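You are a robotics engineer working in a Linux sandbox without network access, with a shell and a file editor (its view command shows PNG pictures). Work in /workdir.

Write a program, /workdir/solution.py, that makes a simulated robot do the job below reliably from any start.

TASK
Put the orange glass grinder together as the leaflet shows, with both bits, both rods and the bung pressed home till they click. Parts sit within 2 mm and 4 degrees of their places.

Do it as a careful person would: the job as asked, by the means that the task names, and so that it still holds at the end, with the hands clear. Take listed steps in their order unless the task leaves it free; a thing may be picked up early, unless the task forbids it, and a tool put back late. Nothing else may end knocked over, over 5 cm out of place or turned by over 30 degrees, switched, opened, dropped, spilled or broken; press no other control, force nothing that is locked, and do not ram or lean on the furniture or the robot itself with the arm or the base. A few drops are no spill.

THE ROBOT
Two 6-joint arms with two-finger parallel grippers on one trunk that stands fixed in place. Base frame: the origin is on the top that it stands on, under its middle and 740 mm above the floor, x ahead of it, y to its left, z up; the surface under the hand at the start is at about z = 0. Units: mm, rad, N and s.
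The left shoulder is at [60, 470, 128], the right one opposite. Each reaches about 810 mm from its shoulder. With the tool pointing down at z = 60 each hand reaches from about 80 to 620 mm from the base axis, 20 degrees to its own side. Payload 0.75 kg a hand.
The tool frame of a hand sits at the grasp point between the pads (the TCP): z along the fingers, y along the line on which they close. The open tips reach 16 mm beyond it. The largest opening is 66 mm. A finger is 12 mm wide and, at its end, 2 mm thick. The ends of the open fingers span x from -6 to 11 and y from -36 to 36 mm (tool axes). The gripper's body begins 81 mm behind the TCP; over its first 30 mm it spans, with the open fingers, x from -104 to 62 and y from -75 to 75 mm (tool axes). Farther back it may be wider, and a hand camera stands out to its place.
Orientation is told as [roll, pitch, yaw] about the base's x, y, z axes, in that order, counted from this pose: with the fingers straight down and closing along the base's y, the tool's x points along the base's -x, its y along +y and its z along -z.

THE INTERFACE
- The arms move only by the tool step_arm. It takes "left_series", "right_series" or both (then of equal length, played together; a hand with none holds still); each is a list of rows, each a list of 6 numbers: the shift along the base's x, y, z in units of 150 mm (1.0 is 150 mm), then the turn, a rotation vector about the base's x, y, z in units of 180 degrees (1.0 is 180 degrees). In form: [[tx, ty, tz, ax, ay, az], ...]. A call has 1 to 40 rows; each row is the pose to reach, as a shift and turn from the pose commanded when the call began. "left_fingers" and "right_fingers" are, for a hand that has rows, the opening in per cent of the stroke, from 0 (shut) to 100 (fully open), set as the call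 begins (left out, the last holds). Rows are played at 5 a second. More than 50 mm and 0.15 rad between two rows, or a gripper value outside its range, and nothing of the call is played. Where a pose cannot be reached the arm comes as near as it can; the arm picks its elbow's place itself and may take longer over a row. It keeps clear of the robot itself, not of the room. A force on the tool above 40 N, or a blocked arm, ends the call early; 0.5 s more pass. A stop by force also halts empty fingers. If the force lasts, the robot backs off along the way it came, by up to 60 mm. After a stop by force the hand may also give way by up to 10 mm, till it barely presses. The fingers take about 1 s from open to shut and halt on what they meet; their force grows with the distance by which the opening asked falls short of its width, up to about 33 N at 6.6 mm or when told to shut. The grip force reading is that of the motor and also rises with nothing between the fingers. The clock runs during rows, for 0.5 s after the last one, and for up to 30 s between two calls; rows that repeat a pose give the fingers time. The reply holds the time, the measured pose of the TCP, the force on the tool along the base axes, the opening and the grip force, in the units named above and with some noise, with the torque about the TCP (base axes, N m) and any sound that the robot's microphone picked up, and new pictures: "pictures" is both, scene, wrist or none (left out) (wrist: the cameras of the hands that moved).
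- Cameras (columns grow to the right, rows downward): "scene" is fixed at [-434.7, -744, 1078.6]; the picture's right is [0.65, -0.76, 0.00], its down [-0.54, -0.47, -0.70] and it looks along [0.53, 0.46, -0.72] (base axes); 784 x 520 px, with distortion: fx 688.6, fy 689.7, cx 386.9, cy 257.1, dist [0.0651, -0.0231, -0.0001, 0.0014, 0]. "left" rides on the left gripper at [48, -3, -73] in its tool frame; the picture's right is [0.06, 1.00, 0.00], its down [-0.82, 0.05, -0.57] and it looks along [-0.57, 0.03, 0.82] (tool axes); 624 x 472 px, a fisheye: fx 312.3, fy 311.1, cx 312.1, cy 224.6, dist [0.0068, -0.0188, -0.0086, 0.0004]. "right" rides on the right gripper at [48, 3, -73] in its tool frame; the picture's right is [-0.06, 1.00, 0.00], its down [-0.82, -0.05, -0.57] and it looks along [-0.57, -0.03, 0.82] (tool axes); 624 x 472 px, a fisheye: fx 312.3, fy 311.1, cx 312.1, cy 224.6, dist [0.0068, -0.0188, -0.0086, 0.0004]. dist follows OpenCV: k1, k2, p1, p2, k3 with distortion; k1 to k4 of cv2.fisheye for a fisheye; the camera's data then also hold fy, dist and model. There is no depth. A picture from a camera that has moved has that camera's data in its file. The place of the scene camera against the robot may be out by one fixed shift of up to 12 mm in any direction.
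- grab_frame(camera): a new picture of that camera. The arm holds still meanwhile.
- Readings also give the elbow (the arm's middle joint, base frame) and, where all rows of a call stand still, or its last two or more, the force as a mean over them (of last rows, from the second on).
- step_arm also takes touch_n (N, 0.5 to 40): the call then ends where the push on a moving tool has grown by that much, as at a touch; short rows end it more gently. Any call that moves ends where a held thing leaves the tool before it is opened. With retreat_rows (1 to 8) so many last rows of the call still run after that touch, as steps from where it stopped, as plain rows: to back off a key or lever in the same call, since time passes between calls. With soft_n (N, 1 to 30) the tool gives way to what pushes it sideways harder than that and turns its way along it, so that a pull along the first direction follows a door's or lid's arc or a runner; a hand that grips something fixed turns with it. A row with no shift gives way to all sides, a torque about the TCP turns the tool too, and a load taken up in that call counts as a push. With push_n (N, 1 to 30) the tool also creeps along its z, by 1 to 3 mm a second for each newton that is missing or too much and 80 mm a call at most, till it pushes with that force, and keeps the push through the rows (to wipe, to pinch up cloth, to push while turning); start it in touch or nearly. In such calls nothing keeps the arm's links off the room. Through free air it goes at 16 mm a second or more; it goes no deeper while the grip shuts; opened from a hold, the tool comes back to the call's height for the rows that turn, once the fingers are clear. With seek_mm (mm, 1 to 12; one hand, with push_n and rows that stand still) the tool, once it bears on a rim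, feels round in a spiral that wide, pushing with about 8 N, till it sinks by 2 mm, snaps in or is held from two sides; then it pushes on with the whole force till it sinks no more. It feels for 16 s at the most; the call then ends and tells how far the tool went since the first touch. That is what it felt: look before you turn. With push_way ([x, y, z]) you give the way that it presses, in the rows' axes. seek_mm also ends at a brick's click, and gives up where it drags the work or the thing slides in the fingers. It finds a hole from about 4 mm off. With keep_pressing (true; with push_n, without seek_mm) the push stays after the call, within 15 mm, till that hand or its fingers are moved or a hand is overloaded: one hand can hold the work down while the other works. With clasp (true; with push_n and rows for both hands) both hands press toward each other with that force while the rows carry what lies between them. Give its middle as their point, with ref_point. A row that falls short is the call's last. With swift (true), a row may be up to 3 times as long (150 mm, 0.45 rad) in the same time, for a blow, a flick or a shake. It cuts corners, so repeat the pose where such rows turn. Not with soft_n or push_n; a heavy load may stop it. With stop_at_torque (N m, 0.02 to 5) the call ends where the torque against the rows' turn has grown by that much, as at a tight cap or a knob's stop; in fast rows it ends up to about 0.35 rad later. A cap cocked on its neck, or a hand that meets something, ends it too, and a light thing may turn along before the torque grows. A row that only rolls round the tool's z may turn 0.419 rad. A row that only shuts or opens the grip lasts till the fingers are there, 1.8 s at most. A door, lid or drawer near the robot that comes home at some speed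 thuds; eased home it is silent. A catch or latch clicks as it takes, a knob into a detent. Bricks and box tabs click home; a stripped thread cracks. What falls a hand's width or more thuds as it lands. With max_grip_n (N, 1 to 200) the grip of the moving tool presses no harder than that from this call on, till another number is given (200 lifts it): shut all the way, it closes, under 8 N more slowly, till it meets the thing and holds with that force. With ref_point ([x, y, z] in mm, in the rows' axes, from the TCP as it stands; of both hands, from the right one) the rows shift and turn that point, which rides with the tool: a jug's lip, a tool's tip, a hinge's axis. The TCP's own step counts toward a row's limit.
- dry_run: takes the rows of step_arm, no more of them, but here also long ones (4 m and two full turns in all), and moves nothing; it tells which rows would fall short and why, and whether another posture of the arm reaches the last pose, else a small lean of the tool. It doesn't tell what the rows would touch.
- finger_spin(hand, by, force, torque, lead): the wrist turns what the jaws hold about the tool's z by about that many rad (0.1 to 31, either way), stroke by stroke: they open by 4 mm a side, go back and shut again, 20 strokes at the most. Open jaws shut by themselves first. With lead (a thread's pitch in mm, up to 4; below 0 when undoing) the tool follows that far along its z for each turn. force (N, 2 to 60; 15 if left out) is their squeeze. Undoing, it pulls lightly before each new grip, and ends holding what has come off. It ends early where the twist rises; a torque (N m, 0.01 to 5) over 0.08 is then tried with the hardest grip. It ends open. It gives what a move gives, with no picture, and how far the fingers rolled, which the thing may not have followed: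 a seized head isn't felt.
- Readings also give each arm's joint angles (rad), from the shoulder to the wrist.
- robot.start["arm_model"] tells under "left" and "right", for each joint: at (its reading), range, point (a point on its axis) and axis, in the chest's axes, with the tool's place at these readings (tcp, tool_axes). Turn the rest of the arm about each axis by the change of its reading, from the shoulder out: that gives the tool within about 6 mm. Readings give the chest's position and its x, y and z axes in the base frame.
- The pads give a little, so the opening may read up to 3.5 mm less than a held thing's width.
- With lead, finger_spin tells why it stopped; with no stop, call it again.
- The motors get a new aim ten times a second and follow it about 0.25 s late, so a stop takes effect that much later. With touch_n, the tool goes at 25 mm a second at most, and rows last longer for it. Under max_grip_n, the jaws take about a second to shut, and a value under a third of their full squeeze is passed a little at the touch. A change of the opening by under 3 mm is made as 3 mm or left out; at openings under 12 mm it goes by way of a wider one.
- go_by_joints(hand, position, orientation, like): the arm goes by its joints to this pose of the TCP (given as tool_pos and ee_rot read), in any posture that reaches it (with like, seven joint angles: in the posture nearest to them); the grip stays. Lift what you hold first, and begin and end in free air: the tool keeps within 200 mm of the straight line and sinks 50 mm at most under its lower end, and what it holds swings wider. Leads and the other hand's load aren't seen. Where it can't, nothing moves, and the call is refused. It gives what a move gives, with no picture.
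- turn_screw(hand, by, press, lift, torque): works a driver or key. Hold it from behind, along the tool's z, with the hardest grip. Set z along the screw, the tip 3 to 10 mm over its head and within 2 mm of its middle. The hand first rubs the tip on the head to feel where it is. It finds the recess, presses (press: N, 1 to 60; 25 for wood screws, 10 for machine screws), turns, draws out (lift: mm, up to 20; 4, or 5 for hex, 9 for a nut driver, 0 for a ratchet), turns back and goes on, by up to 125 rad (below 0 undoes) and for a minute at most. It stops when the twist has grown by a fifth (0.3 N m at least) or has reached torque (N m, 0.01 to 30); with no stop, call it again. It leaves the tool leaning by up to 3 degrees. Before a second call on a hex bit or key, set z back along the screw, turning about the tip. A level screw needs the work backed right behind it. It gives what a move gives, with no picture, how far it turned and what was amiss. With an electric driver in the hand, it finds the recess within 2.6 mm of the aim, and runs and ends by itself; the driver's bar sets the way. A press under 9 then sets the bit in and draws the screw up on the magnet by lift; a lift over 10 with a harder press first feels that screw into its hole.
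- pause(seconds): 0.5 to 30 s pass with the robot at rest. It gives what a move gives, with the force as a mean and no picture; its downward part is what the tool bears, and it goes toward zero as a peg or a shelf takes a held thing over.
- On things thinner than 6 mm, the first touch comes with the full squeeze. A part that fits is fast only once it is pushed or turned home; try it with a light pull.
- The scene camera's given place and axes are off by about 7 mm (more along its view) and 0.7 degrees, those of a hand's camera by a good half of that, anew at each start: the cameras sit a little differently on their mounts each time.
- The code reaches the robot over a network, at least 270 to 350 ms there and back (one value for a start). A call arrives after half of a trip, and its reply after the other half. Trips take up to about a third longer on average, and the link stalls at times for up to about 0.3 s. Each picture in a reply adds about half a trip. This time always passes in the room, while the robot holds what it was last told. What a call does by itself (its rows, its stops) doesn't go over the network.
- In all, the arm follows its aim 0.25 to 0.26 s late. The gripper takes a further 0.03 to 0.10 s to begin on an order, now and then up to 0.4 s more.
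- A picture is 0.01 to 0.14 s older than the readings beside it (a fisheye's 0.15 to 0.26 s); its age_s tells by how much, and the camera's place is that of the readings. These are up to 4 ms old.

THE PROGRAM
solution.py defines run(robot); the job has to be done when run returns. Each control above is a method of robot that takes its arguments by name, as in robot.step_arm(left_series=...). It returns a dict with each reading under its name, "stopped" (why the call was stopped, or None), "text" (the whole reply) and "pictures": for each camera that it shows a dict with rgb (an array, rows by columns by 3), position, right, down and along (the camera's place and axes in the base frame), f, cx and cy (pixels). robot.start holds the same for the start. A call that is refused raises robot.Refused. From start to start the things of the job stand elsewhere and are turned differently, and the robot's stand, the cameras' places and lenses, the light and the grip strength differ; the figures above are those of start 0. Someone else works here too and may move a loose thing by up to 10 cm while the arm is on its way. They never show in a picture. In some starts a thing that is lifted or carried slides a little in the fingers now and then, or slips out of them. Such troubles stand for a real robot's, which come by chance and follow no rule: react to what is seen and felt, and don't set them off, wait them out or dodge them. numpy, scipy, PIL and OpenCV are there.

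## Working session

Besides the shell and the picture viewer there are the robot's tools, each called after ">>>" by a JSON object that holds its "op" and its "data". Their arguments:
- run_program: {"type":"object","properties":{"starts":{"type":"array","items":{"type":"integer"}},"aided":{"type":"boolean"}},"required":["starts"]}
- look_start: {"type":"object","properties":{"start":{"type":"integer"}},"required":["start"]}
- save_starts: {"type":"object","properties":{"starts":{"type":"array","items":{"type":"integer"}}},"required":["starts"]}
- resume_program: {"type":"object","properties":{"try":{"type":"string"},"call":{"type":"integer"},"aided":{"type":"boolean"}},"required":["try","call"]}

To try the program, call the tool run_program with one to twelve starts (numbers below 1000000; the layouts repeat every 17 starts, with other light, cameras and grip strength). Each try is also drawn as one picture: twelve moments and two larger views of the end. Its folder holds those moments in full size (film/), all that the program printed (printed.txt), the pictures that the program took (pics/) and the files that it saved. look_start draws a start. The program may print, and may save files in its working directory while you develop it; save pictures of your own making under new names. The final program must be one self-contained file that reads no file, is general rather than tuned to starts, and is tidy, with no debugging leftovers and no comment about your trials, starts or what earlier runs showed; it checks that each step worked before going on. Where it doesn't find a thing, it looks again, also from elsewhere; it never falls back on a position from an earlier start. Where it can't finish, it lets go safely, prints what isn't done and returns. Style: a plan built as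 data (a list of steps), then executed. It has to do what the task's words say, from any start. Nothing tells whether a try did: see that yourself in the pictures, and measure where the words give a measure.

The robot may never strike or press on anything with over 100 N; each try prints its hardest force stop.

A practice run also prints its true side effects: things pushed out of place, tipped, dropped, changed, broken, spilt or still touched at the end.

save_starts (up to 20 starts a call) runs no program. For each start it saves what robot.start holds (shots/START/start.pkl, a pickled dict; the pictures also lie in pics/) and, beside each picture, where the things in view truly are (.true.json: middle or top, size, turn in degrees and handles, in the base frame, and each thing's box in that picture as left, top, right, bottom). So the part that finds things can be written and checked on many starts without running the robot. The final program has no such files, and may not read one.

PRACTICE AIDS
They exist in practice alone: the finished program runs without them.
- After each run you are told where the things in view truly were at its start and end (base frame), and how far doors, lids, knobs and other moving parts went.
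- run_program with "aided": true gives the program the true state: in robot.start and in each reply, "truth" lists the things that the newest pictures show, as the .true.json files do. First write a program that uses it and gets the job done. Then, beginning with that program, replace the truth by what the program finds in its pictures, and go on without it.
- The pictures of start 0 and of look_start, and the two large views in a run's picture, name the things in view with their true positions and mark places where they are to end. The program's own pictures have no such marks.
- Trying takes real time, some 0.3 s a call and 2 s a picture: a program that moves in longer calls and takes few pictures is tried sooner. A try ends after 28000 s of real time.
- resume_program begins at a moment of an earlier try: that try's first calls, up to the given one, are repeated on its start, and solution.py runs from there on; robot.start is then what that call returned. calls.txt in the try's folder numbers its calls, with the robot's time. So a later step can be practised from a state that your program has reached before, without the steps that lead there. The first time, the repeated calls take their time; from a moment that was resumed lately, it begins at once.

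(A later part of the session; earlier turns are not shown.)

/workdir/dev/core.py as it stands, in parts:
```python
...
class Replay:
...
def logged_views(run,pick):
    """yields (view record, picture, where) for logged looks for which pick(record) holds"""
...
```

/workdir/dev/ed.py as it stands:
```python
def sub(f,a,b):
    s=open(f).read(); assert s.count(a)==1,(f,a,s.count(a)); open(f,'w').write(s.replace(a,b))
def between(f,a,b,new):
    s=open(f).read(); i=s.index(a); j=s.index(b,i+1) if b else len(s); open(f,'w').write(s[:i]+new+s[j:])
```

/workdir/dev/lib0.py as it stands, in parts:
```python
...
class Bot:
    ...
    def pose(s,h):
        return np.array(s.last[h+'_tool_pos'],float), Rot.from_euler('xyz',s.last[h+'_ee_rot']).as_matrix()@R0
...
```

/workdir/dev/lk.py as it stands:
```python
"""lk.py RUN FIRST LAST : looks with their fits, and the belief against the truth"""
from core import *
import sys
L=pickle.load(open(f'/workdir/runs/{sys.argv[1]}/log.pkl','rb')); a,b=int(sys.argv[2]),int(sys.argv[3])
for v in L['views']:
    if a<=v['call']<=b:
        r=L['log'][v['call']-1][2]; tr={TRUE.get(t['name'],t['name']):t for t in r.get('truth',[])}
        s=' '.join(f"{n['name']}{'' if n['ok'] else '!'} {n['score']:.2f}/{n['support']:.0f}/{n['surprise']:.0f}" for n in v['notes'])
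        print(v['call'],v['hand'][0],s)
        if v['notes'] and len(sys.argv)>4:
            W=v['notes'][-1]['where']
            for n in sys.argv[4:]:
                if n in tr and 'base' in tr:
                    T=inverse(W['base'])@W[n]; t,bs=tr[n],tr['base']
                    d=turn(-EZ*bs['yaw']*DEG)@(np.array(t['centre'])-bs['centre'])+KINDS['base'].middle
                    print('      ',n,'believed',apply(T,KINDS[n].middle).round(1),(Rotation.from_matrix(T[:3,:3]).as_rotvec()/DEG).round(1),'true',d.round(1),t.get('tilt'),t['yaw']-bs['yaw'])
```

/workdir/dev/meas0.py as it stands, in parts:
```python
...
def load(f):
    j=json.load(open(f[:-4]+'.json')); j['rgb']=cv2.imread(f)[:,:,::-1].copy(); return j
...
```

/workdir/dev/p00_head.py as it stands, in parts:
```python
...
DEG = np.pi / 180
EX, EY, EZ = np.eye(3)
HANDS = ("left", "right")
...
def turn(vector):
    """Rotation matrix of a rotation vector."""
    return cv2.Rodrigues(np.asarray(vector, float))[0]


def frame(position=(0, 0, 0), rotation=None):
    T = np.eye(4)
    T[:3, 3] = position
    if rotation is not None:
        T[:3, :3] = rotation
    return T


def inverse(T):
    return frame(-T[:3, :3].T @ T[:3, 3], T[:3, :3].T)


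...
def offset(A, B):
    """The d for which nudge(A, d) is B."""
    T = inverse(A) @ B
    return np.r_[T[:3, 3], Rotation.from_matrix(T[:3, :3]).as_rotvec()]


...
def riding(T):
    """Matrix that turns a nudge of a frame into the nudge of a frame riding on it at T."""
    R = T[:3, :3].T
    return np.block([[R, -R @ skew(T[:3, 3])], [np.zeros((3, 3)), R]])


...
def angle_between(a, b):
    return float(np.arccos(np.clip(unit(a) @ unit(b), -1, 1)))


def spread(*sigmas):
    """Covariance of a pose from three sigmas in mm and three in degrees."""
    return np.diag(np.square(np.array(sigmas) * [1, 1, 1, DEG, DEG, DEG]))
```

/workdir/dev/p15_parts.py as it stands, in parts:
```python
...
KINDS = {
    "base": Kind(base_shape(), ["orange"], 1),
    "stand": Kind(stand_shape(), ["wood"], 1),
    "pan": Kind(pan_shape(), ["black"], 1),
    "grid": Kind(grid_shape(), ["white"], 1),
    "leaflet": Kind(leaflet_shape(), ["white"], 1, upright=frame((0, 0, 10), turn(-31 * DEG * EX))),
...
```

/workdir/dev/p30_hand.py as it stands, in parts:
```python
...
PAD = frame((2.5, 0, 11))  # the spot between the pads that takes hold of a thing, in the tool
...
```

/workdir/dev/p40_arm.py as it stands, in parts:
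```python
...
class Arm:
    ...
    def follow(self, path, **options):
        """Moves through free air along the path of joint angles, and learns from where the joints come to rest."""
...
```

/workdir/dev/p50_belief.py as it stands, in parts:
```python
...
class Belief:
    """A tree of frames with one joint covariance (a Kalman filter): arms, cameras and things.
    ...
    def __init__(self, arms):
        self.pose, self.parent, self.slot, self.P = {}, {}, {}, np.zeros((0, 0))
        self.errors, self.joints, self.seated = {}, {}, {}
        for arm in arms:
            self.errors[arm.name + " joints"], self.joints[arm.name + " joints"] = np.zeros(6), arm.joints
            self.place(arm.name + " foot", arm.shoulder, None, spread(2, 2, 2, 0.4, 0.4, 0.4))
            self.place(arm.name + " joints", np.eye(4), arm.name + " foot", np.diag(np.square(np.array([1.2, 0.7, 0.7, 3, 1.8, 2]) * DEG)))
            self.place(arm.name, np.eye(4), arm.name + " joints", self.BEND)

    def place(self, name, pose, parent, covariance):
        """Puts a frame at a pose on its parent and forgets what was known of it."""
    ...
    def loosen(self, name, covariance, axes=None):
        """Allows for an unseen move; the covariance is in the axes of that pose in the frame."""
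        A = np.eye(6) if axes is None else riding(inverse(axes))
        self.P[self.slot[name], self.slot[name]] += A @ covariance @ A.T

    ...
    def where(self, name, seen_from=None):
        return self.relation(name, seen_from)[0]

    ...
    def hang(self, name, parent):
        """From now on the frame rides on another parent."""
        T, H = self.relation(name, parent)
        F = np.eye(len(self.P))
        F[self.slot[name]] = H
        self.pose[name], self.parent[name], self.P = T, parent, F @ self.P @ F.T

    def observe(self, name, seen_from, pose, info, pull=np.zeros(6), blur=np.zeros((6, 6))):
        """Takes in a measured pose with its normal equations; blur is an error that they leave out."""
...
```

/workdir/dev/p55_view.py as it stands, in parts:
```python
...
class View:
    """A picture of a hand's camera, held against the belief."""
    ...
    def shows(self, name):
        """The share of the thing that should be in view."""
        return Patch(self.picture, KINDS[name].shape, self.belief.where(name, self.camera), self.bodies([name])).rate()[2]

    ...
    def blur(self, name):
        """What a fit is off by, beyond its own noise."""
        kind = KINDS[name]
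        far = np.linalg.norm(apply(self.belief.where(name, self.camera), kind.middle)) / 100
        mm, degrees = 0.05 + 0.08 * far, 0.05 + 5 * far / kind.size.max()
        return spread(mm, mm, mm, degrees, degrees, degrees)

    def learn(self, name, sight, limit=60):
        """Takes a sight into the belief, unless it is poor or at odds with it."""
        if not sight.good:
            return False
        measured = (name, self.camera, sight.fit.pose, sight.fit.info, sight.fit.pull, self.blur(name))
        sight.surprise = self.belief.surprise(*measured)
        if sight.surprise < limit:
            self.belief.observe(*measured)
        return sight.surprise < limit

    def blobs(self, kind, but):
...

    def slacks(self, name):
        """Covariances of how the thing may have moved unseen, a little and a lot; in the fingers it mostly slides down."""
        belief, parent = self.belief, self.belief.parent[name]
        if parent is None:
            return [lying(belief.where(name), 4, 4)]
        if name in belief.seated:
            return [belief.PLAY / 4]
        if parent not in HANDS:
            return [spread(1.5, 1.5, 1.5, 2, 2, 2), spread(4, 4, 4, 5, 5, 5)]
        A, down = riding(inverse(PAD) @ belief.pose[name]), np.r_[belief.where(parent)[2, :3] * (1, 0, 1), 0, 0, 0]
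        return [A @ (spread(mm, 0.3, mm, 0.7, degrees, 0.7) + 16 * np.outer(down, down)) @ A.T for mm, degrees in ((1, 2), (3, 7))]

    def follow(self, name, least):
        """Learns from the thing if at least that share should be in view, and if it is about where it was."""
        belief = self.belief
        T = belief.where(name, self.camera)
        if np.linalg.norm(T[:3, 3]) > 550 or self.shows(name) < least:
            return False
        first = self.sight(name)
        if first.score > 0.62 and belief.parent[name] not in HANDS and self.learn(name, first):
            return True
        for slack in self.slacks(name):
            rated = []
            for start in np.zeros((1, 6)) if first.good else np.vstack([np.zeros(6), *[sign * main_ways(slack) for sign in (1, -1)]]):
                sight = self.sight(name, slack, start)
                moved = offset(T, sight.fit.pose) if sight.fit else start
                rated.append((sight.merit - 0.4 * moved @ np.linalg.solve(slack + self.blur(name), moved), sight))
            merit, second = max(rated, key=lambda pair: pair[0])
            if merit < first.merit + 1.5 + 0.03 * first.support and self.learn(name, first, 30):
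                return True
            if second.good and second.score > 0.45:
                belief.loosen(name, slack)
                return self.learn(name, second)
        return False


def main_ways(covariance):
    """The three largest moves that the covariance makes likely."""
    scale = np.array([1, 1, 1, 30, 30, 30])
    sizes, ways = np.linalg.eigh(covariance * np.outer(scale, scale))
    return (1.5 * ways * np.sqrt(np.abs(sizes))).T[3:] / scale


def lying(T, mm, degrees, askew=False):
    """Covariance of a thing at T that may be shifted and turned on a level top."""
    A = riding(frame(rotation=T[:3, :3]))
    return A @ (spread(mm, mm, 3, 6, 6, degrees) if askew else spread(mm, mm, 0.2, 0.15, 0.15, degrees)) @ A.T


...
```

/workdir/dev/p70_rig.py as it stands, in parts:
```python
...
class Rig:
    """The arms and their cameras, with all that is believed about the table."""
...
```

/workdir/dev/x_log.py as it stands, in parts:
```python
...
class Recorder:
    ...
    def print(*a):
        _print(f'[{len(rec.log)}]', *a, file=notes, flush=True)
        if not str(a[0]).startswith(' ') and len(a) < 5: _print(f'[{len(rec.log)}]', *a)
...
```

```bash
cd /workdir/dev; export OMP_NUM_THREADS=1; python - <<'E'
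from core import *
L=pickle.load(open('/workdir/runs/024_start9/log.pkl','rb'))
for v in L['views']:
    if 428<=v['call']<=510 and v['notes']:
        r=L['log'][v['call']-1][2]; t=[t for t in r['truth'] if 'rod' in t['name'] and not (t['centre'][2]==96 and t['centre'][1]<-90)][0]
        W=v['notes'][-1]['where']; T=W['second rod']; H=inverse(W['left'])@T
        print(v['call'],[f"{'' if n['ok'] else '!'}{n['score']:.2f}/{n['support']:.0f}/{n['surprise']:.0f}" for n in v['notes'] if n['name']=='second rod'],'believed tilt',round(angle_between(T[:3,2],EZ)/DEG,1),'in hand',round(np.degrees(np.arcsin(H[0,2])),1),(inverse(H)@PAD)[:3,3].round(1),'true',t['tilt'],t['centre'], 'sd',np.degrees(np.sqrt(np.diag(v['notes'][-1]['doubt'])[3:5])).round(1))
E
python sv.py 024_start9 459 485 0.8 c
```

```text
428 ['0.79/87/2'] believed tilt 0.5 in hand -14.8 [-0.4 -0.3 36. ] true 0 [428.0, 233.0, 42.0] sd [0.2 0.1]
432 ['0.78/59/2'] believed tilt 0.6 in hand -14.3 [ 0.   0.1 32.4] true 1 [427.0, 232.0, 110.0] sd [0.3 0.1]
434 ['0.78/60/0'] believed tilt 0.8 in hand -14.3 [ 0.   0.2 32.4] true 1 [413.0, 20.0, 161.0] sd [0.3 0.1]
435 ['0.78/60/0'] believed tilt 0.8 in hand -14.3 [ 0.   0.3 32.4] true 1 [413.0, 20.0, 161.0] sd [0.2 0.1]
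437 ['0.76/58/0'] believed tilt 0.2 in hand -14.3 [ 0.   0.3 32.4] true 1 [416.0, 18.0, 142.0] sd [0.2 0.1]
439 ['0.73/55/0'] believed tilt 0.8 in hand -14.2 [ 0.   0.3 32.4] true 0 [413.0, 17.0, 124.0] sd [0.2 0.1]
446 ['0.74/56/1'] believed tilt 1.1 in hand -14.1 [ 0.   0.3 32.5] true 0 [414.0, 19.0, 113.0] sd [0.2 0.1]
459 ['0.76/57/1'] believed tilt 2.4 in hand -14.0 [ 0.   0.2 32.7] true 1 [413.0, 17.0, 109.0] sd [0.2 0.1]
462 ['0.38/27/4'] believed tilt 5.5 in hand -13.9 [ 0.1  0.1 32.6] true 18 [413.0, 17.0, 109.0] sd [0.3 0.1]
466 ['0.54/34/13'] believed tilt 4.6 in hand -9.0 [ 0.2 -2.7 29.7] true 12 [412.0, 19.0, 166.0] sd [0.4 0.2]
468 ['0.55/35/0'] believed tilt 0.3 in hand -9.1 [ 0.2 -2.8 29.8] true 8 [412.0, 21.0, 165.0] sd [0.3 0.1]
470 ['0.54/34/0'] believed tilt 0.6 in hand -9.2 [ 0.2 -2.8 29.8] true 8 [413.0, 20.0, 146.0] sd [0.3 0.1]
472 ['0.50/31/0'] believed tilt 0.4 in hand -9.2 [ 0.2 -2.8 29.8] true 8 [414.0, 21.0, 121.0] sd [0.3 0.1]
476 ['0.52/33/1'] believed tilt 0.4 in hand -9.1 [ 0.2 -2.9 29.9] true 8 [412.0, 22.0, 114.0] sd [0.3 0.1]
485 ['0.47/29/1'] believed tilt 1.3 in hand -9.0 [ 0.2 -2.9 30. ] true 8 [412.0, 22.0, 109.0] sd [0.3 0.1]
488 ['0.44/27/5'] believed tilt 3.2 in hand -8.9 [ 0.2 -3.2 29.9] true 12 [411.0, 24.0, 108.0] sd [0.3 0.1]
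491 ['0.49/27/0'] believed tilt 5.9 in hand -8.2 [ 0.2 -3.3 30.1] true 14 [410.0, 26.0, 104.0] sd [0.5 0.2]
493 ['0.47/26/0'] believed tilt 6.0 in hand -8.1 [ 0.2 -3.2 30. ] true 14 [410.0, 26.0, 104.0] sd [0.4 0.2]
495 ['0.46/25/1'] believed tilt 6.1 in hand -8.1 [ 0.2 -3.2 30. ] true 14 [410.0, 26.0, 104.0] sd [0.3 0.1]
497 ['0.44/24/1'] believed tilt 6.2 in hand -8.1 [ 0.2 -3.1 30. ] true 13 [411.0, 26.0, 103.0] sd [0.3 0.1]
499 ['0.47/28/10'] believed tilt 6.4 in hand -8.1 [ 0.1 -3.1 30. ] true 13 [411.0, 25.0, 103.0] sd [0.3 0.1]
501 ['0.48/27/2'] believed tilt 6.6 in hand -8.2 [ 0.  -3.  30.1] true 12 [411.0, 25.0, 103.0] sd [0.3 0.1]
503 ['0.49/28/2'] believed tilt 6.5 in hand -8.4 [-0.  -3.  30.2] true 11 [411.0, 24.0, 103.0] sd [0.3 0.1]
506 ['0.59/29/5'] believed tilt 9.2 in hand -5.4 [-0.  -1.6 29.7] true 10 [411.0, 24.0, 102.0] sd [0.4 0.2]
509 ['0.64/34/2'] believed tilt 9.2 in hand -7.8 [-0.  -0.8 28.5] true 9 [410.0, 23.0, 102.0] sd [0.4 0.2]
459 l base 0.60 0.80 s48 x0 | grid 0.85 0.99 s202 x1 | second rod 0.76 0.59 s57 x1 |
462 l base 0.63 0.76 s47 x0 | grid 0.83 0.96 s176 x1 | second rod 0.38 0.34 s27 x4 |
466 l base 0.60 0.76 s94 x1 | grid 0.88 0.85 s302 x8 | second rod 0.54 0.63 s34 x13 |
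468 l base 0.60 0.86 s91 x3 | grid 0.88 0.85 s288 x3 | second rod 0.55 0.62 s35 x0 |
470 l base 0.61 0.80 s90 x1 | grid 0.88 0.90 s264 x2 | second rod 0.54 0.70 s34 x0 |
472 l base 0.59 0.72 s74 x0 | grid 0.86 0.97 s193 x2 | second rod 0.50 0.70 s31 x0 |
476 l base 0.60 0.69 s74 x1 | grid 0.84 0.96 s166 x2 | second rod 0.52 0.68 s33 x1 |
485 l base 0.58 0.67 s71 x1 | grid 0.82 0.92 s139 x1 | second rod 0.47 0.64 s29 x1 |
```

View /workdir/tmp/a.png

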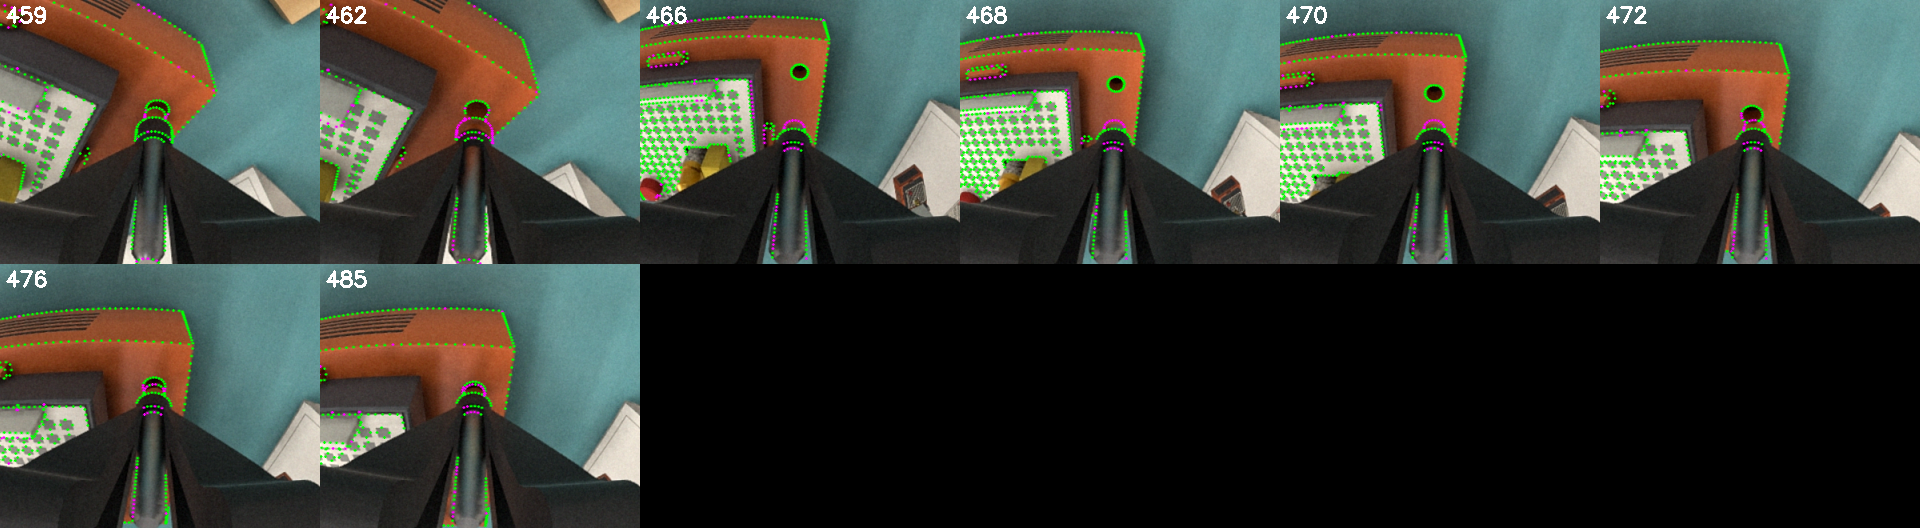

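```bash
cd /workdir/dev; cat core.py rp.py; mkdir -p old24; cp p??_*.py old24/; sed -n 150,264p p20_picture.py
```

```text
import glob,json,pickle,os
_d=os.path.dirname(os.path.abspath(__file__))
for _f in sorted(glob.glob(_d+'/p[0-9][0-9]_*.py')): exec(compile(open(_f).read(),_f,'exec'))
from scipy.optimize import least_squares
np.set_printoptions(precision=2,suppress=True,linewidth=200)
R0=np.diag([-1.,1,-1])
def loadpic(f):
    j=json.load(open(f[:-4]+'.json')); j['rgb']=cv2.imread(f)[:,:,::-1].copy(); return j
def toolT(r,h): return frame(r[h+'_tool_pos'],Rotation.from_euler('xyz',r[h+'_ee_rot']).as_matrix()@R0)
def grid_(ims,n):
    ims=list(ims)
    while len(ims)%n: ims.append(ims[0]*0)
    return np.vstack([np.hstack(ims[i:i+n]) for i in range(0,len(ims),n)])
def draw(pic,fits,sc=2,alpha=1.4):
    im=cv2.resize(cv2.convertScaleAbs(pic.rgb[:,:,::-1],alpha=alpha),None,fx=sc,fy=sc,interpolation=cv2.INTER_CUBIC)
    for f in fits:
        if not hasattr(f,'merit'): continue
        px=pic.project(apply(f.pose,f.outline.points))
        for p,m in zip(px,f.merit):
            q=(p+.5)*sc-.5
            cv2.circle(im,(int(q[0]*8),int(q[1]*8)),8,(0,255,0) if m>.3 else (255,0,255),-1,cv2.LINE_AA,3)
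    return im
def gn(res,v,iters=3,h=1e-4,c=2.0):
    v=np.array(v,float)
    for _ in range(iters):
        r=res(v); J=np.array([(res(v+h*e)-r)/h for e in np.eye(len(v))]).T
        for k in range(3):
            rr=r if k==0 else r+J@d
            w=1/(1+(rr/c)**2) if c else np.ones(len(r))
            H=(J.T*w)@J; d=-np.linalg.solve(H,J.T@(w*r))
        v=v+d
    return v,res(v),np.linalg.inv(H)

def loadlog(d):
    L=pickle.load(open(f'/workdir/runs/{d}/log.pkl','rb'))
    for e in L['log']:
        if 'pic' in e: e['pic']['rgb']=cv2.imdecode(e['pic']['rgb'],1)
    return L
def crop(im,px,half,size=240):
    M=np.array([[size/2/half,0,size/2-px[0]*size/2/half],[0,size/2/half,size/2-px[1]*size/2/half]])
    return cv2.warpAffine(im,M,(size,size),flags=cv2.INTER_CUBIC)
class Done(BaseException): pass
class Replay:
    class Refused(Exception): pass
    def __init__(s,run,upto=10**9):
        s.L=pickle.load(open(f'/workdir/runs/{run}/log.pkl','rb')); s.start=s.unpack(s.L['start']); s.log=[]; s.upto=upto; s.strict=True
    def unpack(s,r): return {**r,'pictures':{k:{**d,'rgb':cv2.imdecode(d['rgb'],1)} for k,d in r['pictures'].items()}}
    def __getattr__(s,name):
        def call(**k):
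            if len(s.log)>=min(s.upto,len(s.L['log'])): raise Done()
            n,k0,r=s.L['log'][len(s.log)]
            if n!=name or set(k)!=set(k0):
                print('diverged at',len(s.log)+1,name,n); raise Done()
            s.log.append(0); return s.unpack(r)
        return call
def relook(run,rig=None,upto=10**9):
    """yields (call, rig, hand) for each picture of a run, with the arms' readings kept up"""
    R=Replay(run); rig=Rig(R)
    for i,(n,k,r) in enumerate(R.L['log']):
        if i>=upto: break
        if n=='grab_frame':
            R.log=[0]*i; yield i+1,rig,k['camera']
        else:
            a=rig.arms[k.get('hand') or ('left' if 'left_series' in k else 'right')]; a.read(r); rig.belief.track(a)
def logged_views(run,pick):
    """yields (view record, picture, where) for logged looks for which pick(record) holds"""
    L=pickle.load(open(f'/workdir/runs/{run}/log.pkl','rb')); table={h:[] for h in HANDS}; opening={h:66 for h in HANDS}; views={v['call']:v for v in L['views']}
    for i,(n,k,r) in enumerate(L['log'],1):
        for h in HANDS: opening[h]=r.get(h+'_grip_width',opening[h])
        if i in views:
            v=views[i]; h=v['hand']
            if len(table[h])<4 or (v['notes'] and pick(v)):
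                d=r['pictures'][h]; d={**d,'rgb':cv2.imdecode(d['rgb'],1)}
                if len(table[h])<4:
                    rgb=d['rgb'].astype(float).reshape(-1,3)[::7]; table[h].append(rgb[(rgb[:,1]>1.2*rgb[:,0]+3)&(rgb[:,2]>1.15*rgb[:,0])])
                if v['notes'] and pick(v):
                    p=Picture(d,COLOURS['table'][:3]/np.median(np.vstack(table[h]),0)); W=v['notes'][-1]['where']
                    mask_fingers(p,inverse(W[h])@W[h+' camera'],GRIPS[v['held']].width if v['held'] else opening[h])
                    yield v,p,W
TRUE={'grinder motor base':'base','grinder water pan':'pan','grinder work grid':'grid','wick sponge':'sponge','large grinding bit':'large bit','small grinding bit':'small bit','filler bung':'bung','draining stand':'stand','grinder leaflet':'leaflet'}
def layouts():
    out=[]
    for l in open('/workdir/tmp/truth.txt'):
        if l[0]!=' ': out.append({}); continue
        m=re.match(r' +([a-z ]+) (\(.*\)) (\[.*\]) (\S+) (\S+)',l)
        if m[1] in TRUE: out[-1][TRUE[m[1]]]=(eval(m[2]),float(m[4]),float(m[5]))
    return out
def fake_rig(k):
    class R: start=pickle.load(open(f'/workdir/shots/{k}/start.pkl','rb'))
    rig=Rig(R); b=rig.belief
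    for n,(c,yaw,tilt) in layouts()[k].items():
        rest=KINDS[n].rests[0 if not tilt else 1 if tilt<60 else 2]
        T=frame(rotation=turn(EZ*yaw*DEG))@rest
        if n=='leaflet': T=frame((c[0],c[1],0))@T@frame(); T[:2,3]-=apply(frame(rotation=turn(EZ*yaw*DEG)),(0,90,0))[:2]
        else: T[:2,3]+=np.array(c[:2])-apply(T,KINDS[n].middle)[:2]
        b.place(n,T,None,spread(1,1,1,1,1,1))
    for n,s in ON_STAND.items(): b.place(n,frame(s),'stand',spread(1,1,1,1,1,1))
    for a in rig.arms.values(): a.joints=PARKED.copy(); b.track(a)
    return rig
"""rp.py RUN : replays the present code on a log till it diverges"""
from core import *
import sys,time
R=Replay(sys.argv[1]); t=time.time()
try: run(R)
except Done: pass
print('replayed',len(R.log),'of',len(R.L['log']),'%.0fs'%(time.time()-t))
    """A body's pose in the camera, fitted to a picture from a guess with that covariance.

    `info` and `pull` are the normal equations of the picture alone, for a nudge of `pose`;
    `score` is the share of the expected edges that was found, `support` their amount.
    """

    NOISE = 0.55

    def __init__(self, picture, shape, guess, covariance, others=(), up=-EZ, on_table=True, slack=None, seed=0):
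        self.pose, self.score, self.support = guess, 0.0, 0.0
        self.info, self.pull = np.zeros((6, 6)), np.zeros(6)
        prior = np.linalg.inv(covariance)
        for stage, sigma in enumerate((1.6, 1.1, 0.7, 0.6)):
            self.outline = o = Outline(picture, shape, self.pose, list(others), up, on_table)
            if o.weight.sum() < 4:
                self.score = self.support = 0.0
                return
            d = np.zeros(6)
            if stage == 0:
                if slack:
                    covariance = np.linalg.inv(prior + o.slopes.T @ o.slopes / (len(o.slopes) * slack ** 2) * 3)
                doubt = np.sqrt(np.percentile(np.einsum("ni,ij,nj->n", o.slopes, covariance, o.slopes), 85))
                o.search(np.clip(3 * doubt, 4, 45), 4 if doubt < 4 else 7)
                d = self.explore(o, covariance, doubt, np.random.default_rng(seed))
            else:
                o.search(6 if stage == 1 else 3, 3)
            gone = offset(guess, self.pose)
            for _ in range(6):
                gap, merit = o.match(o.slopes @ d, sigma)
                weighted = o.slopes.T * (o.weight * merit / self.NOISE ** 2)
                self.info, self.pull = weighted @ o.slopes, weighted @ gap
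                step = np.linalg.solve(self.info + prior, self.pull - prior @ (gone + d))
                d, self.pull = d + step, self.pull - self.info @ step
            self.pose = nudge(self.pose, d)
        self.gap, self.merit = o.match(o.slopes @ d, 0.9)
        self.support = float(o.weight @ self.merit)
        self.score = self.support / o.weight.sum()

    @staticmethod
    def explore(o, covariance, doubt, rng):
        """The best nudge among many drawn from the covariance and then drawn closer together."""
        if doubt < 0.8:
            return np.zeros(6)
        pick = rng.permutation(len(o.weight))[:260]
        slopes, weight = o.slopes[pick], o.weight[pick] / o.weight[pick].sum()
        grid = np.arange(-60, 60.1, 0.5)
        gaps = o.found[pick, None] - grid[:, None]
        root = np.linalg.cholesky(covariance)
        draws = 1.3 * rng.standard_normal((2500 if doubt > 2.5 else 500, 6))
        draws[0] = 0
        sigma, scatter = max(1.5, 0.3 * doubt), 0.5
        for stage in range(7):
            table = np.max(o.strength[pick, None] * np.exp(-0.5 * (gaps / sigma) ** 2), axis=2)
            cells = np.clip(np.rint(draws @ (slopes @ root).T * 2 + 120), 0, 240).astype(int)
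            value = table[np.arange(len(pick)), cells] @ weight - 0.002 * np.sum(draws ** 2, 1)
            best = draws[np.argsort(-value)[:max(4, 40 >> stage // 2)]]
            draws = np.vstack([best, np.repeat(best, 800 // len(best), 0)])
            draws[len(best):] += scatter * rng.standard_normal((len(draws) - len(best), 6)) * rng.random((len(draws) - len(best), 1))
            sigma, scatter = max(1.1, 0.75 * sigma), 0.7 * scatter
        return root @ best[0]



class Patch:
    """Points on a body with their colours, and points just beside it that should lack these colours."""

    SPOTS = np.sin(np.random.default_rng(0).uniform(-1.9, 1.9, (420, 3)))

    def __init__(self, picture, shape, T, others=()):
        self.picture, self.pose = picture, T
        low, high = shape.bounds
        rim = np.clip(0.05 * max(high - low), 2.5, 12)
        rays = unit(apply(T, (low + high) / 2 + self.SPOTS * ((high - low) / 2 + rim)))
        depth, _, colour = cast_all([(shape, T)], rays)
        beside = np.isinf(depth)
        depth = np.where(beside, cast_all([(shape, T)], rays, -rim)[0], depth)
        behind, _, backdrop = cast_all(others, rays)
        self.own = [NAMES[i] for i in np.unique(colour[~beside]) if np.mean(colour[~beside] == i) > 0.12]
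        keep = np.isfinite(depth) & (depth < behind + rim * beside)
        keep &= ~beside | ~np.isin(backdrop, [NAMES.index(c) for c in self.own])
        self.share = np.sum(keep & ~beside) / max(1, np.sum(~beside))
        self.points = apply(inverse(T), rays[keep] * depth[keep, None])
        self.colour = np.where(beside, -1, colour)[keep]
        self.colour[(self.points[:, 2] > 130) & beside[keep]] = -2

    def judge(self, nudges):
        """For each nudge: its merit, how well the colours agree, and the share of the body in view."""
        R = self.pose[:3, :3] @ Rotation.from_rotvec(nudges[:, 3:]).as_matrix()
        P = self.points @ R.transpose(0, 2, 1) + apply(self.pose, nudges[:, :3])[:, None]
        v, u = self.picture.cells(self.picture.project(P.astype(np.float32)))
        shown, fits = self.picture.clear[v, u], np.zeros(u.shape)
        inside, beside = self.colour >= 0, self.colour == -1
        for i in np.unique(self.colour[inside]):
            fits[:, self.colour == i] = self.picture.likeness(NAMES[i])[v[:, self.colour == i], u[:, self.colour == i]]
        for colour in self.own:
            fits[:, beside] = np.maximum(fits[:, beside], self.picture.likeness(colour)[v[:, beside], u[:, beside]])
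        good, bad = (fits * shown) @ inside, (fits * shown) @ beside
        merit = (good - 0.45 * (shown @ inside.astype(float))) / (1 + inside.sum()) - 0.5 * bad / (1 + beside.sum())
        agreement = good / (1 + shown @ inside.astype(float)) * (1 - bad / (1 + shown @ beside.astype(float)))
        return merit, agreement, self.share * (shown @ inside.astype(float)) / (1 + inside.sum())

    def rate(self):
        return [float(v[0]) for v in self.judge(np.zeros((1, 6)))]

    def search(self, covariance, rounds=6):
        """The pose of most merit among many drawn from the covariance and then drawn closer together."""
        rng, root = np.random.default_rng(0), np.linalg.cholesky(covariance)
        draws, scatter = 1.3 * rng.standard_normal((300, 6)), 0.6
        draws[0] = 0
        for _ in range(rounds):
            value = self.judge(draws @ root.T)[0] - 0.002 * np.sum(draws ** 2, 1)
            best = draws[np.argsort(-value)[:6]]
            draws = np.vstack([best, np.repeat(best, 18, 0) + scatter * rng.standard_normal((108, 6)) * rng.random((108, 1))])
            scatter *= 0.65
        return nudge(self.pose, root @ best[0])
```

```bash
cd /workdir/dev; export OMP_NUM_THREADS=1; cat > t_hand.py <<'E'
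"""t_hand.py : does follow() recover a turn of the held thing in the fingers?"""
from core import *
import sys,time,collections
def setup(run_,v,p,W,angle,slide=0):
    rig=RIGS[run_]; h=v['hand']; b=Belief(rig.arms.values()); name=v['held']
    b.P*=1e-4
    b.place(h+' camera',inverse(W[h])@W[h+' camera'],h,spread(*[.03]*6))
    A=b.where(h)@inverse(W[h])
    for n in KINDS:
        if n in W and n!=name: b.place(n,A@W[n],None,spread(*[.1]*6))
    H=inverse(W[h])@W[name]
    b.place(name,PAD@frame((0,0,slide),turn(EY*angle*DEG))@inverse(PAD)@H,h,spread(.1,.1,.1,.3,.3,.3))
    view=View(b,h,p); view.up=W[h+' camera'][2,:3]
    return b,view,H
RIGS={}
res=collections.defaultdict(list); t0=time.time()
for run_ in sys.argv[1:]:
    RIGS[run_]=Rig(Replay(run_)); done=collections.Counter()
    def pick(v):
        if v['held'] in ('first rod','second rod','bung','small bit','large bit'):
            done[v['held']]+=1
            return done[v['held']]==6
    for v,p,W in logged_views(run_,pick):
        name=v['held']
        for angle in (0,-5,5,-9,9,-14,14):
            b,view,H=setup(run_,v,p,W,0)
            view.follow(name,0.01); scores=dict(getattr(b,'scores',{})); H=b.where(name,v['hand'])
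            b,view,_=setup(run_,v,p,W,angle); b.scores=scores
            ok=view.follow(name,0.01)
            res[name.split()[-1] if 'rod' in name else name,abs(angle)].append(round(angle_between(b.where(name,v['hand'])[:3,2],H[:3,2])/DEG) if ok else -1)
for k in sorted(res): print(k,res[k])
print(time.time()-t0)
E
python t_hand.py 024_start9 024_start4 024_start13 021_start11 020_start3
```

```text
4.223629474639893
```

```bash
cd /workdir/dev; export OMP_NUM_THREADS=1; python - <<'E'
from ed import *
sub('t_hand.py',"""        if v['held'] in ('first rod','second rod','bung','small bit','large bit'):
            done[v['held']]+=1
            return done[v['held']]==6""","""        if v['held'] in ('first rod','second rod','bung','small bit','large bit'):
            done.setdefault(v['held'],[]); done[v['held']]+=[v['call']]*(v['call'] not in done[v['held']])
            return done[v['held']].index(v['call'])==5""")
sub('t_hand.py','done=collections.Counter()','done={}')
E
python t_hand.py 024_start9 024_start4 024_start13 021_start11 020_start3
```

```text
('bung', 0) [0, 0, 0, 0, 0]
('bung', 5) [5, 1, 5, 1, 0, 0, 0, 0, 0, 5]
('bung', 9) [4, 1, 9, 1, 0, 1, 1, 1, 0, 8]
('bung', 14) [12, 1, 12, 1, 0, 7, 14, 0, 0, 8]
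('large bit', 0) [0, 0, 0, 0, 0]
('large bit', 5) [0, 0, 0, 0, 0, 0, 0, 0, 0, 0]
('large bit', 9) [0, 0, 0, 0, 0, 0, 0, 0, 11, 0]
('large bit', 14) [3, 0, 0, 1, 3, 0, 1, 0, 15, 10]
('rod', 0) [0, 0, 0, 0, 0, 0, 0, 0, 0, 0]
('rod', 5) [0, 0, 0, 0, 0, 1, 1, 0, 0, 0, 1, 0, 0, 0, 0, 0, 0, 0, 0, 0]
('rod', 9) [5, 1, 0, 5, 1, 6, 1, 0, 1, 4, 1, 4, 0, 0, 1, 3, 0, 0, 1, 0]
('rod', 14) [8, 1, 13, 6, 8, 14, 13, 0, 10, 14, 1, 9, 8, 8, 15, 15, 15, 16, 14, 14]
('small bit', 0) [0, 0, 0, 0, 0]
('small bit', 5) [1, 0, 0, 1, 1, 0, 1, 1, 1, 0]
('small bit', 9) [9, 9, 1, 9, 4, 1, 5, 1, 1, 3]
('small bit', 14) [21, 0, 0, 0, 10, 14, 10, 14, 10, 7]
109.0585584640503
```

```bash
cd /workdir/dev; export OMP_NUM_THREADS=1; python - <<'E'
from ed import *
between('p55_view.py','    def slacks(self, name):','def main_ways','''    def slacks(self, name):
        """Covariances of how the thing may have moved unseen, a little and a lot; in the fingers it slides down and swivels."""
        belief, parent = self.belief, self.belief.parent[name]
        if parent is None:
            return [lying(belief.where(name), 4, 4)]
        if name in belief.seated:
            return [belief.PLAY / 4]
        if parent not in HANDS:
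            return [spread(1.5, 1.5, 1.5, 2, 2, 2), spread(4, 4, 4, 5, 5, 5)]
        A, down = riding(inverse(PAD) @ belief.pose[name]), np.r_[belief.where(parent)[2, :3] * (1, 0, 1), 0, 0, 0]
        return [A @ (spread(mm, 0.3, mm, 0.7, degrees, 0.7) + 16 * np.outer(down, down)) @ A.T for mm, degrees in ((1, 2), (2.5, 9))]

    def follow(self, name, least):
        """Learns from the thing if at least that share should be in view, and if it is about where it was.
        A held thing that fits worse than it did is looked for more widely."""
        belief, held = self.belief, self.belief.parent[name] in HANDS
        T = belief.where(name, self.camera)
        if np.linalg.norm(T[:3, 3]) > 550 or self.shows(name) < least:
            return False
        first, slacks = self.sight(name), self.slacks(name)
        if first.score > 0.62 and not held and self.learn(name, first):
            return True
        worse = held and first.score < 0.87 * belief.scores.get(name, 0)
        for slack in slacks[worse:]:
            starts = [(slack, np.zeros(6))] + [(slack, start) for start in main_ways(slack) if not first.good]
            if worse:
                A = riding(inverse(PAD) @ belief.pose[name])
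                starts += [(slacks[0], A[:, 4] * degrees * DEG) for degrees in range(-18, 19, 4)]
            rated = []
            for covariance, start in starts:
                sight = self.sight(name, covariance, start)
                moved = offset(T, sight.fit.pose) if sight.fit else start
                rated.append((sight.merit - 0.4 * moved @ np.linalg.solve(slack + self.blur(name), moved), sight))
            merit, second = max(rated, key=lambda pair: pair[0])
            if merit < first.merit + 1.5 + 0.03 * first.support and self.learn(name, first, 30):
                return True
            if second.good and second.score > 0.45:
                belief.loosen(name, slack)
                return self.learn(name, second)
        return False


''')
sub('p55_view.py','''    """The three largest moves that the covariance makes likely."""''','''    """The three largest moves that the covariance makes likely, either way."""''')
sub('p55_view.py','''    return (1.5 * ways * np.sqrt(np.abs(sizes))).T[3:] / scale''','''    ways = (1.5 * ways * np.sqrt(np.abs(sizes))).T[3:] / scale
    return np.vstack([ways, -ways])''')
sub('p55_view.py','''            self.belief.observe(*measured)
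''','''            self.belief.observe(*measured)
            self.belief.scores[name] = max(sight.score, self.belief.scores.get(name, 0))
''')
sub('p50_belief.py','self.errors, self.joints, self.seated = {}, {}, {}','self.errors, self.joints, self.seated, self.scores = {}, {}, {}, {}')
sub('p50_belief.py','''        self.pose[name], self.parent[name], self.P = T, parent, F @ self.P @ F.T
''','''        self.pose[name], self.parent[name], self.scores[name], self.P = T, parent, 0, F @ self.P @ F.T
''')
E
grep -n "def main_ways" -A8 p55_view.py; python t_hand.py 024_start9 024_start4 024_start13 021_start11 020_start3
```

```text
225:def main_ways(covariance):
226-    """The three largest moves that the covariance makes likely, either way."""
227-    scale = np.array([1, 1, 1, 30, 30, 30])
228-    sizes, ways = np.linalg.eigh(covariance * np.outer(scale, scale))
229-    ways = (1.5 * ways * np.sqrt(np.abs(sizes))).T[3:] / scale
230-    return np.vstack([ways, -ways])
231-
232-
233-def lying(T, mm, degrees, askew=False):Traceback (most recent call last):
  File "/workdir/dev/t_hand.py", line 27, in <module>
    view.follow(name,0.01); scores=dict(getattr(b,'scores',{})); H=b.where(name,v['hand'])
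    ~~~~~~~~~~~^^^^^^^^^^^
  File "/workdir/dev/p55_view.py", line 206, in follow
    for slack in slacks[worse:]:
                 ~~~~~~^^^^^^^^
TypeError: slice indices must be integers or None or have an __index__ method
```

```bash
cd /workdir/dev; export OMP_NUM_THREADS=1; sed -i 's/for slack in slacks\[worse:\]:/for slack in slacks[1:] if worse else slacks:/' p55_view.py; python t_hand.py 024_start9 024_start4 024_start13 021_start11 020_start3
```

```text
('bung', 0) [0, 0, 0, 0, 0]
('bung', 5) [5, 0, 0, 0, 0, 0, 0, 0, 0, 5]
('bung', 9) [0, 1, 0, 0, 0, 0, 0, 0, 0, 0]
('bung', 14) [0, 0, 0, 1, 0, 0, 0, 0, 0, 0]
('large bit', 0) [0, 0, 0, 0, 0]
('large bit', 5) [0, 0, 0, 0, 0, 0, 0, 0, 0, 0]
('large bit', 9) [0, 0, 0, 0, 0, 0, 0, 0, 0, 0]
('large bit', 14) [0, 0, 0, 0, 0, 0, 0, 0, 0, 0]
('rod', 0) [0, 0, 0, 0, 0, 0, 0, 0, 0, 0]
('rod', 5) [0, 0, 0, 0, 1, 1, 0, 0, 0, 0, 0, 0, 0, 0, 0, 0, 0, 0, 0, 0]
('rod', 9) [0, 0, 0, 0, 0, 1, 0, 0, 0, 0, 0, 0, 0, 0, 0, 0, 0, 0, 0, 0]
('rod', 14) [0, 0, 0, 0, 0, 1, 0, 0, 0, 0, 0, 0, 0, 0, 0, 0, 0, 0, 0, 0]
('small bit', 0) [0, 0, 0, 0, 0]
('small bit', 5) [0, 0, 1, 0, 0, 0, 0, 0, 0, 0]
('small bit', 9) [0, 0, 0, 0, 0, 0, 0, 0, 0, 0]
('small bit', 14) [0, 0, 0, 1, 0, 0, 0, 0, 0, 0]
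247.1430525779724
```

```bash
cd /workdir/dev; export OMP_NUM_THREADS=1; tail -n +14 ../runs/024_start14/notes.txt | cut -c1-120; python lk.py 024_start14 150 193 bung | cut -c1-190; python - <<'E'
from core import *
L=pickle.load(open('/workdir/runs/024_start14/log.pkl','rb'))
last=None
for i,(n,k,r) in enumerate(L['log'],1):
    if r.get('truth'):
        s=[(t['name'][:8],t['centre'],t.get('tilt'),t['yaw']) for t in r['truth'] if 'bung' in t['name'] or 'stand' in t['name']]
        if s!=last: print(i,s)
        last=s
E
python sv.py 024_start14 156 193 0.6
```

```text
[127]    rim 33.5 [0.4  0.71 0.42]
[146]    rim 6.3 [ 0.79 -0.12  0.68]
[153]    felt [1.3 2.9 1.3] [ 1.7  5.1 11.4] seen [0.5 2.6 1. ] 
[156]    after True [1.17 2.01 0.79]
[159] bung left 0.27 tilt -22 at [ 0.  0. 16.] False
[161] bung: lost sight of it on the way down
[166] bung left 0.27 tilt -7 at [ 0.  0. 15.] False
[172] bung: lost sight of it on the way down
[176] bung left 5.93 tilt -60 at [ 0.  0. 16.] False
[179] bung: lost sight of it on the way down
[181] bung: no way to take hold of it
[183] bung: no way to take hold of it
[185] bung: no way to take hold of it
[187] bung: no way to take hold of it
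[189] bung: no way to take hold of it
[191] bung: no way to take hold of it
[193] bung: no way to take hold of it
[194] not done: bung, sponge, large bit, small bit, first rod, second rod, shield
153 r base 0.75/47/1 pan 0.73/83/19 grid 0.89/286/2
       bung believed [-395.1   81.4    9.7] [ -0.2  -0.2 148. ] true [-393.8   79.8   11.8] 0 186.0
156 r base 0.67/85/1 grid 0.87/430/4
       bung believed [-395.1   81.4    9.7] [ -0.2  -0.2 148. ] true [-393.8   79.8   11.8] 0 186.0
159 l base 0.43/29/1 grid 0.59/56/10 pan 0.71/70/2 stand 0.70/136/4 bung 0.79/49/2
       bung believed [-393.3   82.6   10.2] [ 0.2  0.1 76.2] true [-393.8   79.8   11.8] 0 186.0
161 l base 0.50/26/3 grid! 0.51/47/-1 pan 0.71/53/6 stand 0.73/130/2
       bung believed [-393.3   82.6   10.3] [ 0.2  0.1 76.2] true [-312.6   73.8   12.8] 90 266.0
164 l stand 0.76/111/3 bung 0.64/28/0
       bung believed [-311.9   76.1   12.1] [71.3 66.  65.7] true [-312.6   73.8   12.8] 90 266.0
166 l stand 0.73/177/5 bung 0.49/16/0
       bung believed [-309.6   74.9   10.3] [  30.9  -43.3 -102.4] true [-312.6   73.8   12.8] 90 266.0
168 l bung 0.43/24/4
       bung believed [-309.4   74.9   10.3] [  31.   -43.2 -102.3] true [-312.6   73.8   12.8] 90 266.0
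170 l bung 0.41/24/1
       bung believed [-309.4   74.9   10.3] [  30.9  -43.2 -102.4] true [-312.6   73.8   12.8] 90 266.0
172 l bung! 0.36/24/-1
       bung believed [-309.4   74.9   10.3] [  30.9  -43.2 -102.4] true [-312.6   73.8   12.8] 90 266.0
176 l base 0.51/50/2 grid! 0.47/48/-1 pan 0.65/69/6 stand 0.71/124/0 bung 0.75/46/1
       bung believed [-307.4   75.2   11.8] [ 66.9 -73.  -73. ] true [-312.6   73.8   12.8] 90 266.0
179 l stand 0.73/99/1 bung! 0.40/14/-1
       bung believed [-307.4   75.2   11.8] [ 66.9 -73.  -73. ] true [-312.6   73.8   12.8] 90 266.0
181 l stand 0.45/72/2 bung 0.75/26/0
       bung believed [-312.9   75.1   12.1] [71.5 65.8 66. ] true [-312.6   73.8   12.8] 90 266.0
183 l stand 0.46/72/2 bung 0.76/26/0
       bung believed [-313.1   75.2   12.1] [71.4 65.8 66.2] true [-312.6   73.8   12.8] 90 266.0
185 l stand 0.47/72/2 bung 0.75/26/0
       bung believed [-313.1   75.1   12.1] [71.6 65.6 65.8] true [-312.6   73.8   12.8] 90 266.0
187 l stand 0.46/72/1 bung 0.76/26/0
       bung believed [-313.1   75.3   11.9] [71.7 65.8 65.1] true [-312.6   73.8   12.8] 90 266.0
189 l stand 0.46/71/0 bung 0.75/27/1
       bung believed [-313.2   75.2   12. ] [71.8 65.9 65.6] true [-312.6   73.8   12.8] 90 266.0
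191 l stand 0.46/72/1 bung 0.76/27/1
       bung believed [-313.2   75.2   12.1] [71.6 65.7 65.8] true [-312.6   73.8   12.8] 90 266.0
193 l stand 0.47/72/1 bung 0.74/26/0
       bung believed [-313.2   75.3   11.9] [71.6 66.  65.4] true [-312.6   73.8   12.8] 90 266.0
1 [('filler b', [429.0, 410.0, 10.0], 0, 86.0), ('draining', [348.0, 328.0, 16.0], 0, -92.0)]
160 [('filler b', [409.0, 331.0, 11.0], 90, 166.0), ('draining', [348.0, 328.0, 16.0], 0, -92.0)]
156 r base 0.67 0.70 s85 x1 | grid 0.87 0.89 s430 x4 |
159 l base 0.43 0.77 s29 x1 | grid 0.59 0.54 s56 x10 | pan 0.71 0.59 s70 x2 | stand 0.70 0.92 s136 x4 | bung 0.79 0.93 s49 x2 |
161 l base 0.50 0.87 s26 x3 | grid!! 0.51 0.38 s47 x-1 | pan 0.71 0.74 s53 x6 | stand 0.73 0.92 s130 x2 |
164 l stand 0.76 0.89 s111 x3 | bung 0.64 0.88 s28 x0 |
166 l stand 0.73 0.96 s177 x5 | bung 0.49 0.87 s16 x0 |
168 l bung 0.43 0.83 s24 x4 |
170 l bung 0.41 0.82 s24 x1 |
172 l bung!! 0.36 0.79 s24 x-1 |
176 l base 0.51 0.68 s50 x2 | grid!! 0.47 0.39 s48 x-1 | pan 0.65 0.47 s69 x6 | stand 0.71 0.87 s124 x0 | bung 0.75 0.78 s46 x1 |
179 l stand 0.73 0.95 s99 x1 | bung!! 0.40 0.59 s14 x-1 |
181 l stand 0.45 0.96 s72 x2 | bung 0.75 0.95 s26 x0 |
183 l stand 0.46 1.00 s72 x2 | bung 0.76 0.94 s26 x0 |
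185 l stand 0.47 1.00 s72 x2 | bung 0.75 0.96 s26 x0 |
187 l stand 0.46 1.00 s72 x1 | bung 0.76 0.98 s26 x0 |
189 l stand 0.46 1.00 s71 x0 | bung 0.75 0.97 s27 x1 |
191 l stand 0.46 1.00 s72 x1 | bung 0.76 0.96 s27 x1 |
193 l stand 0.47 1.00 s72 x1 | bung 0.74 0.97 s26 x0 |
```

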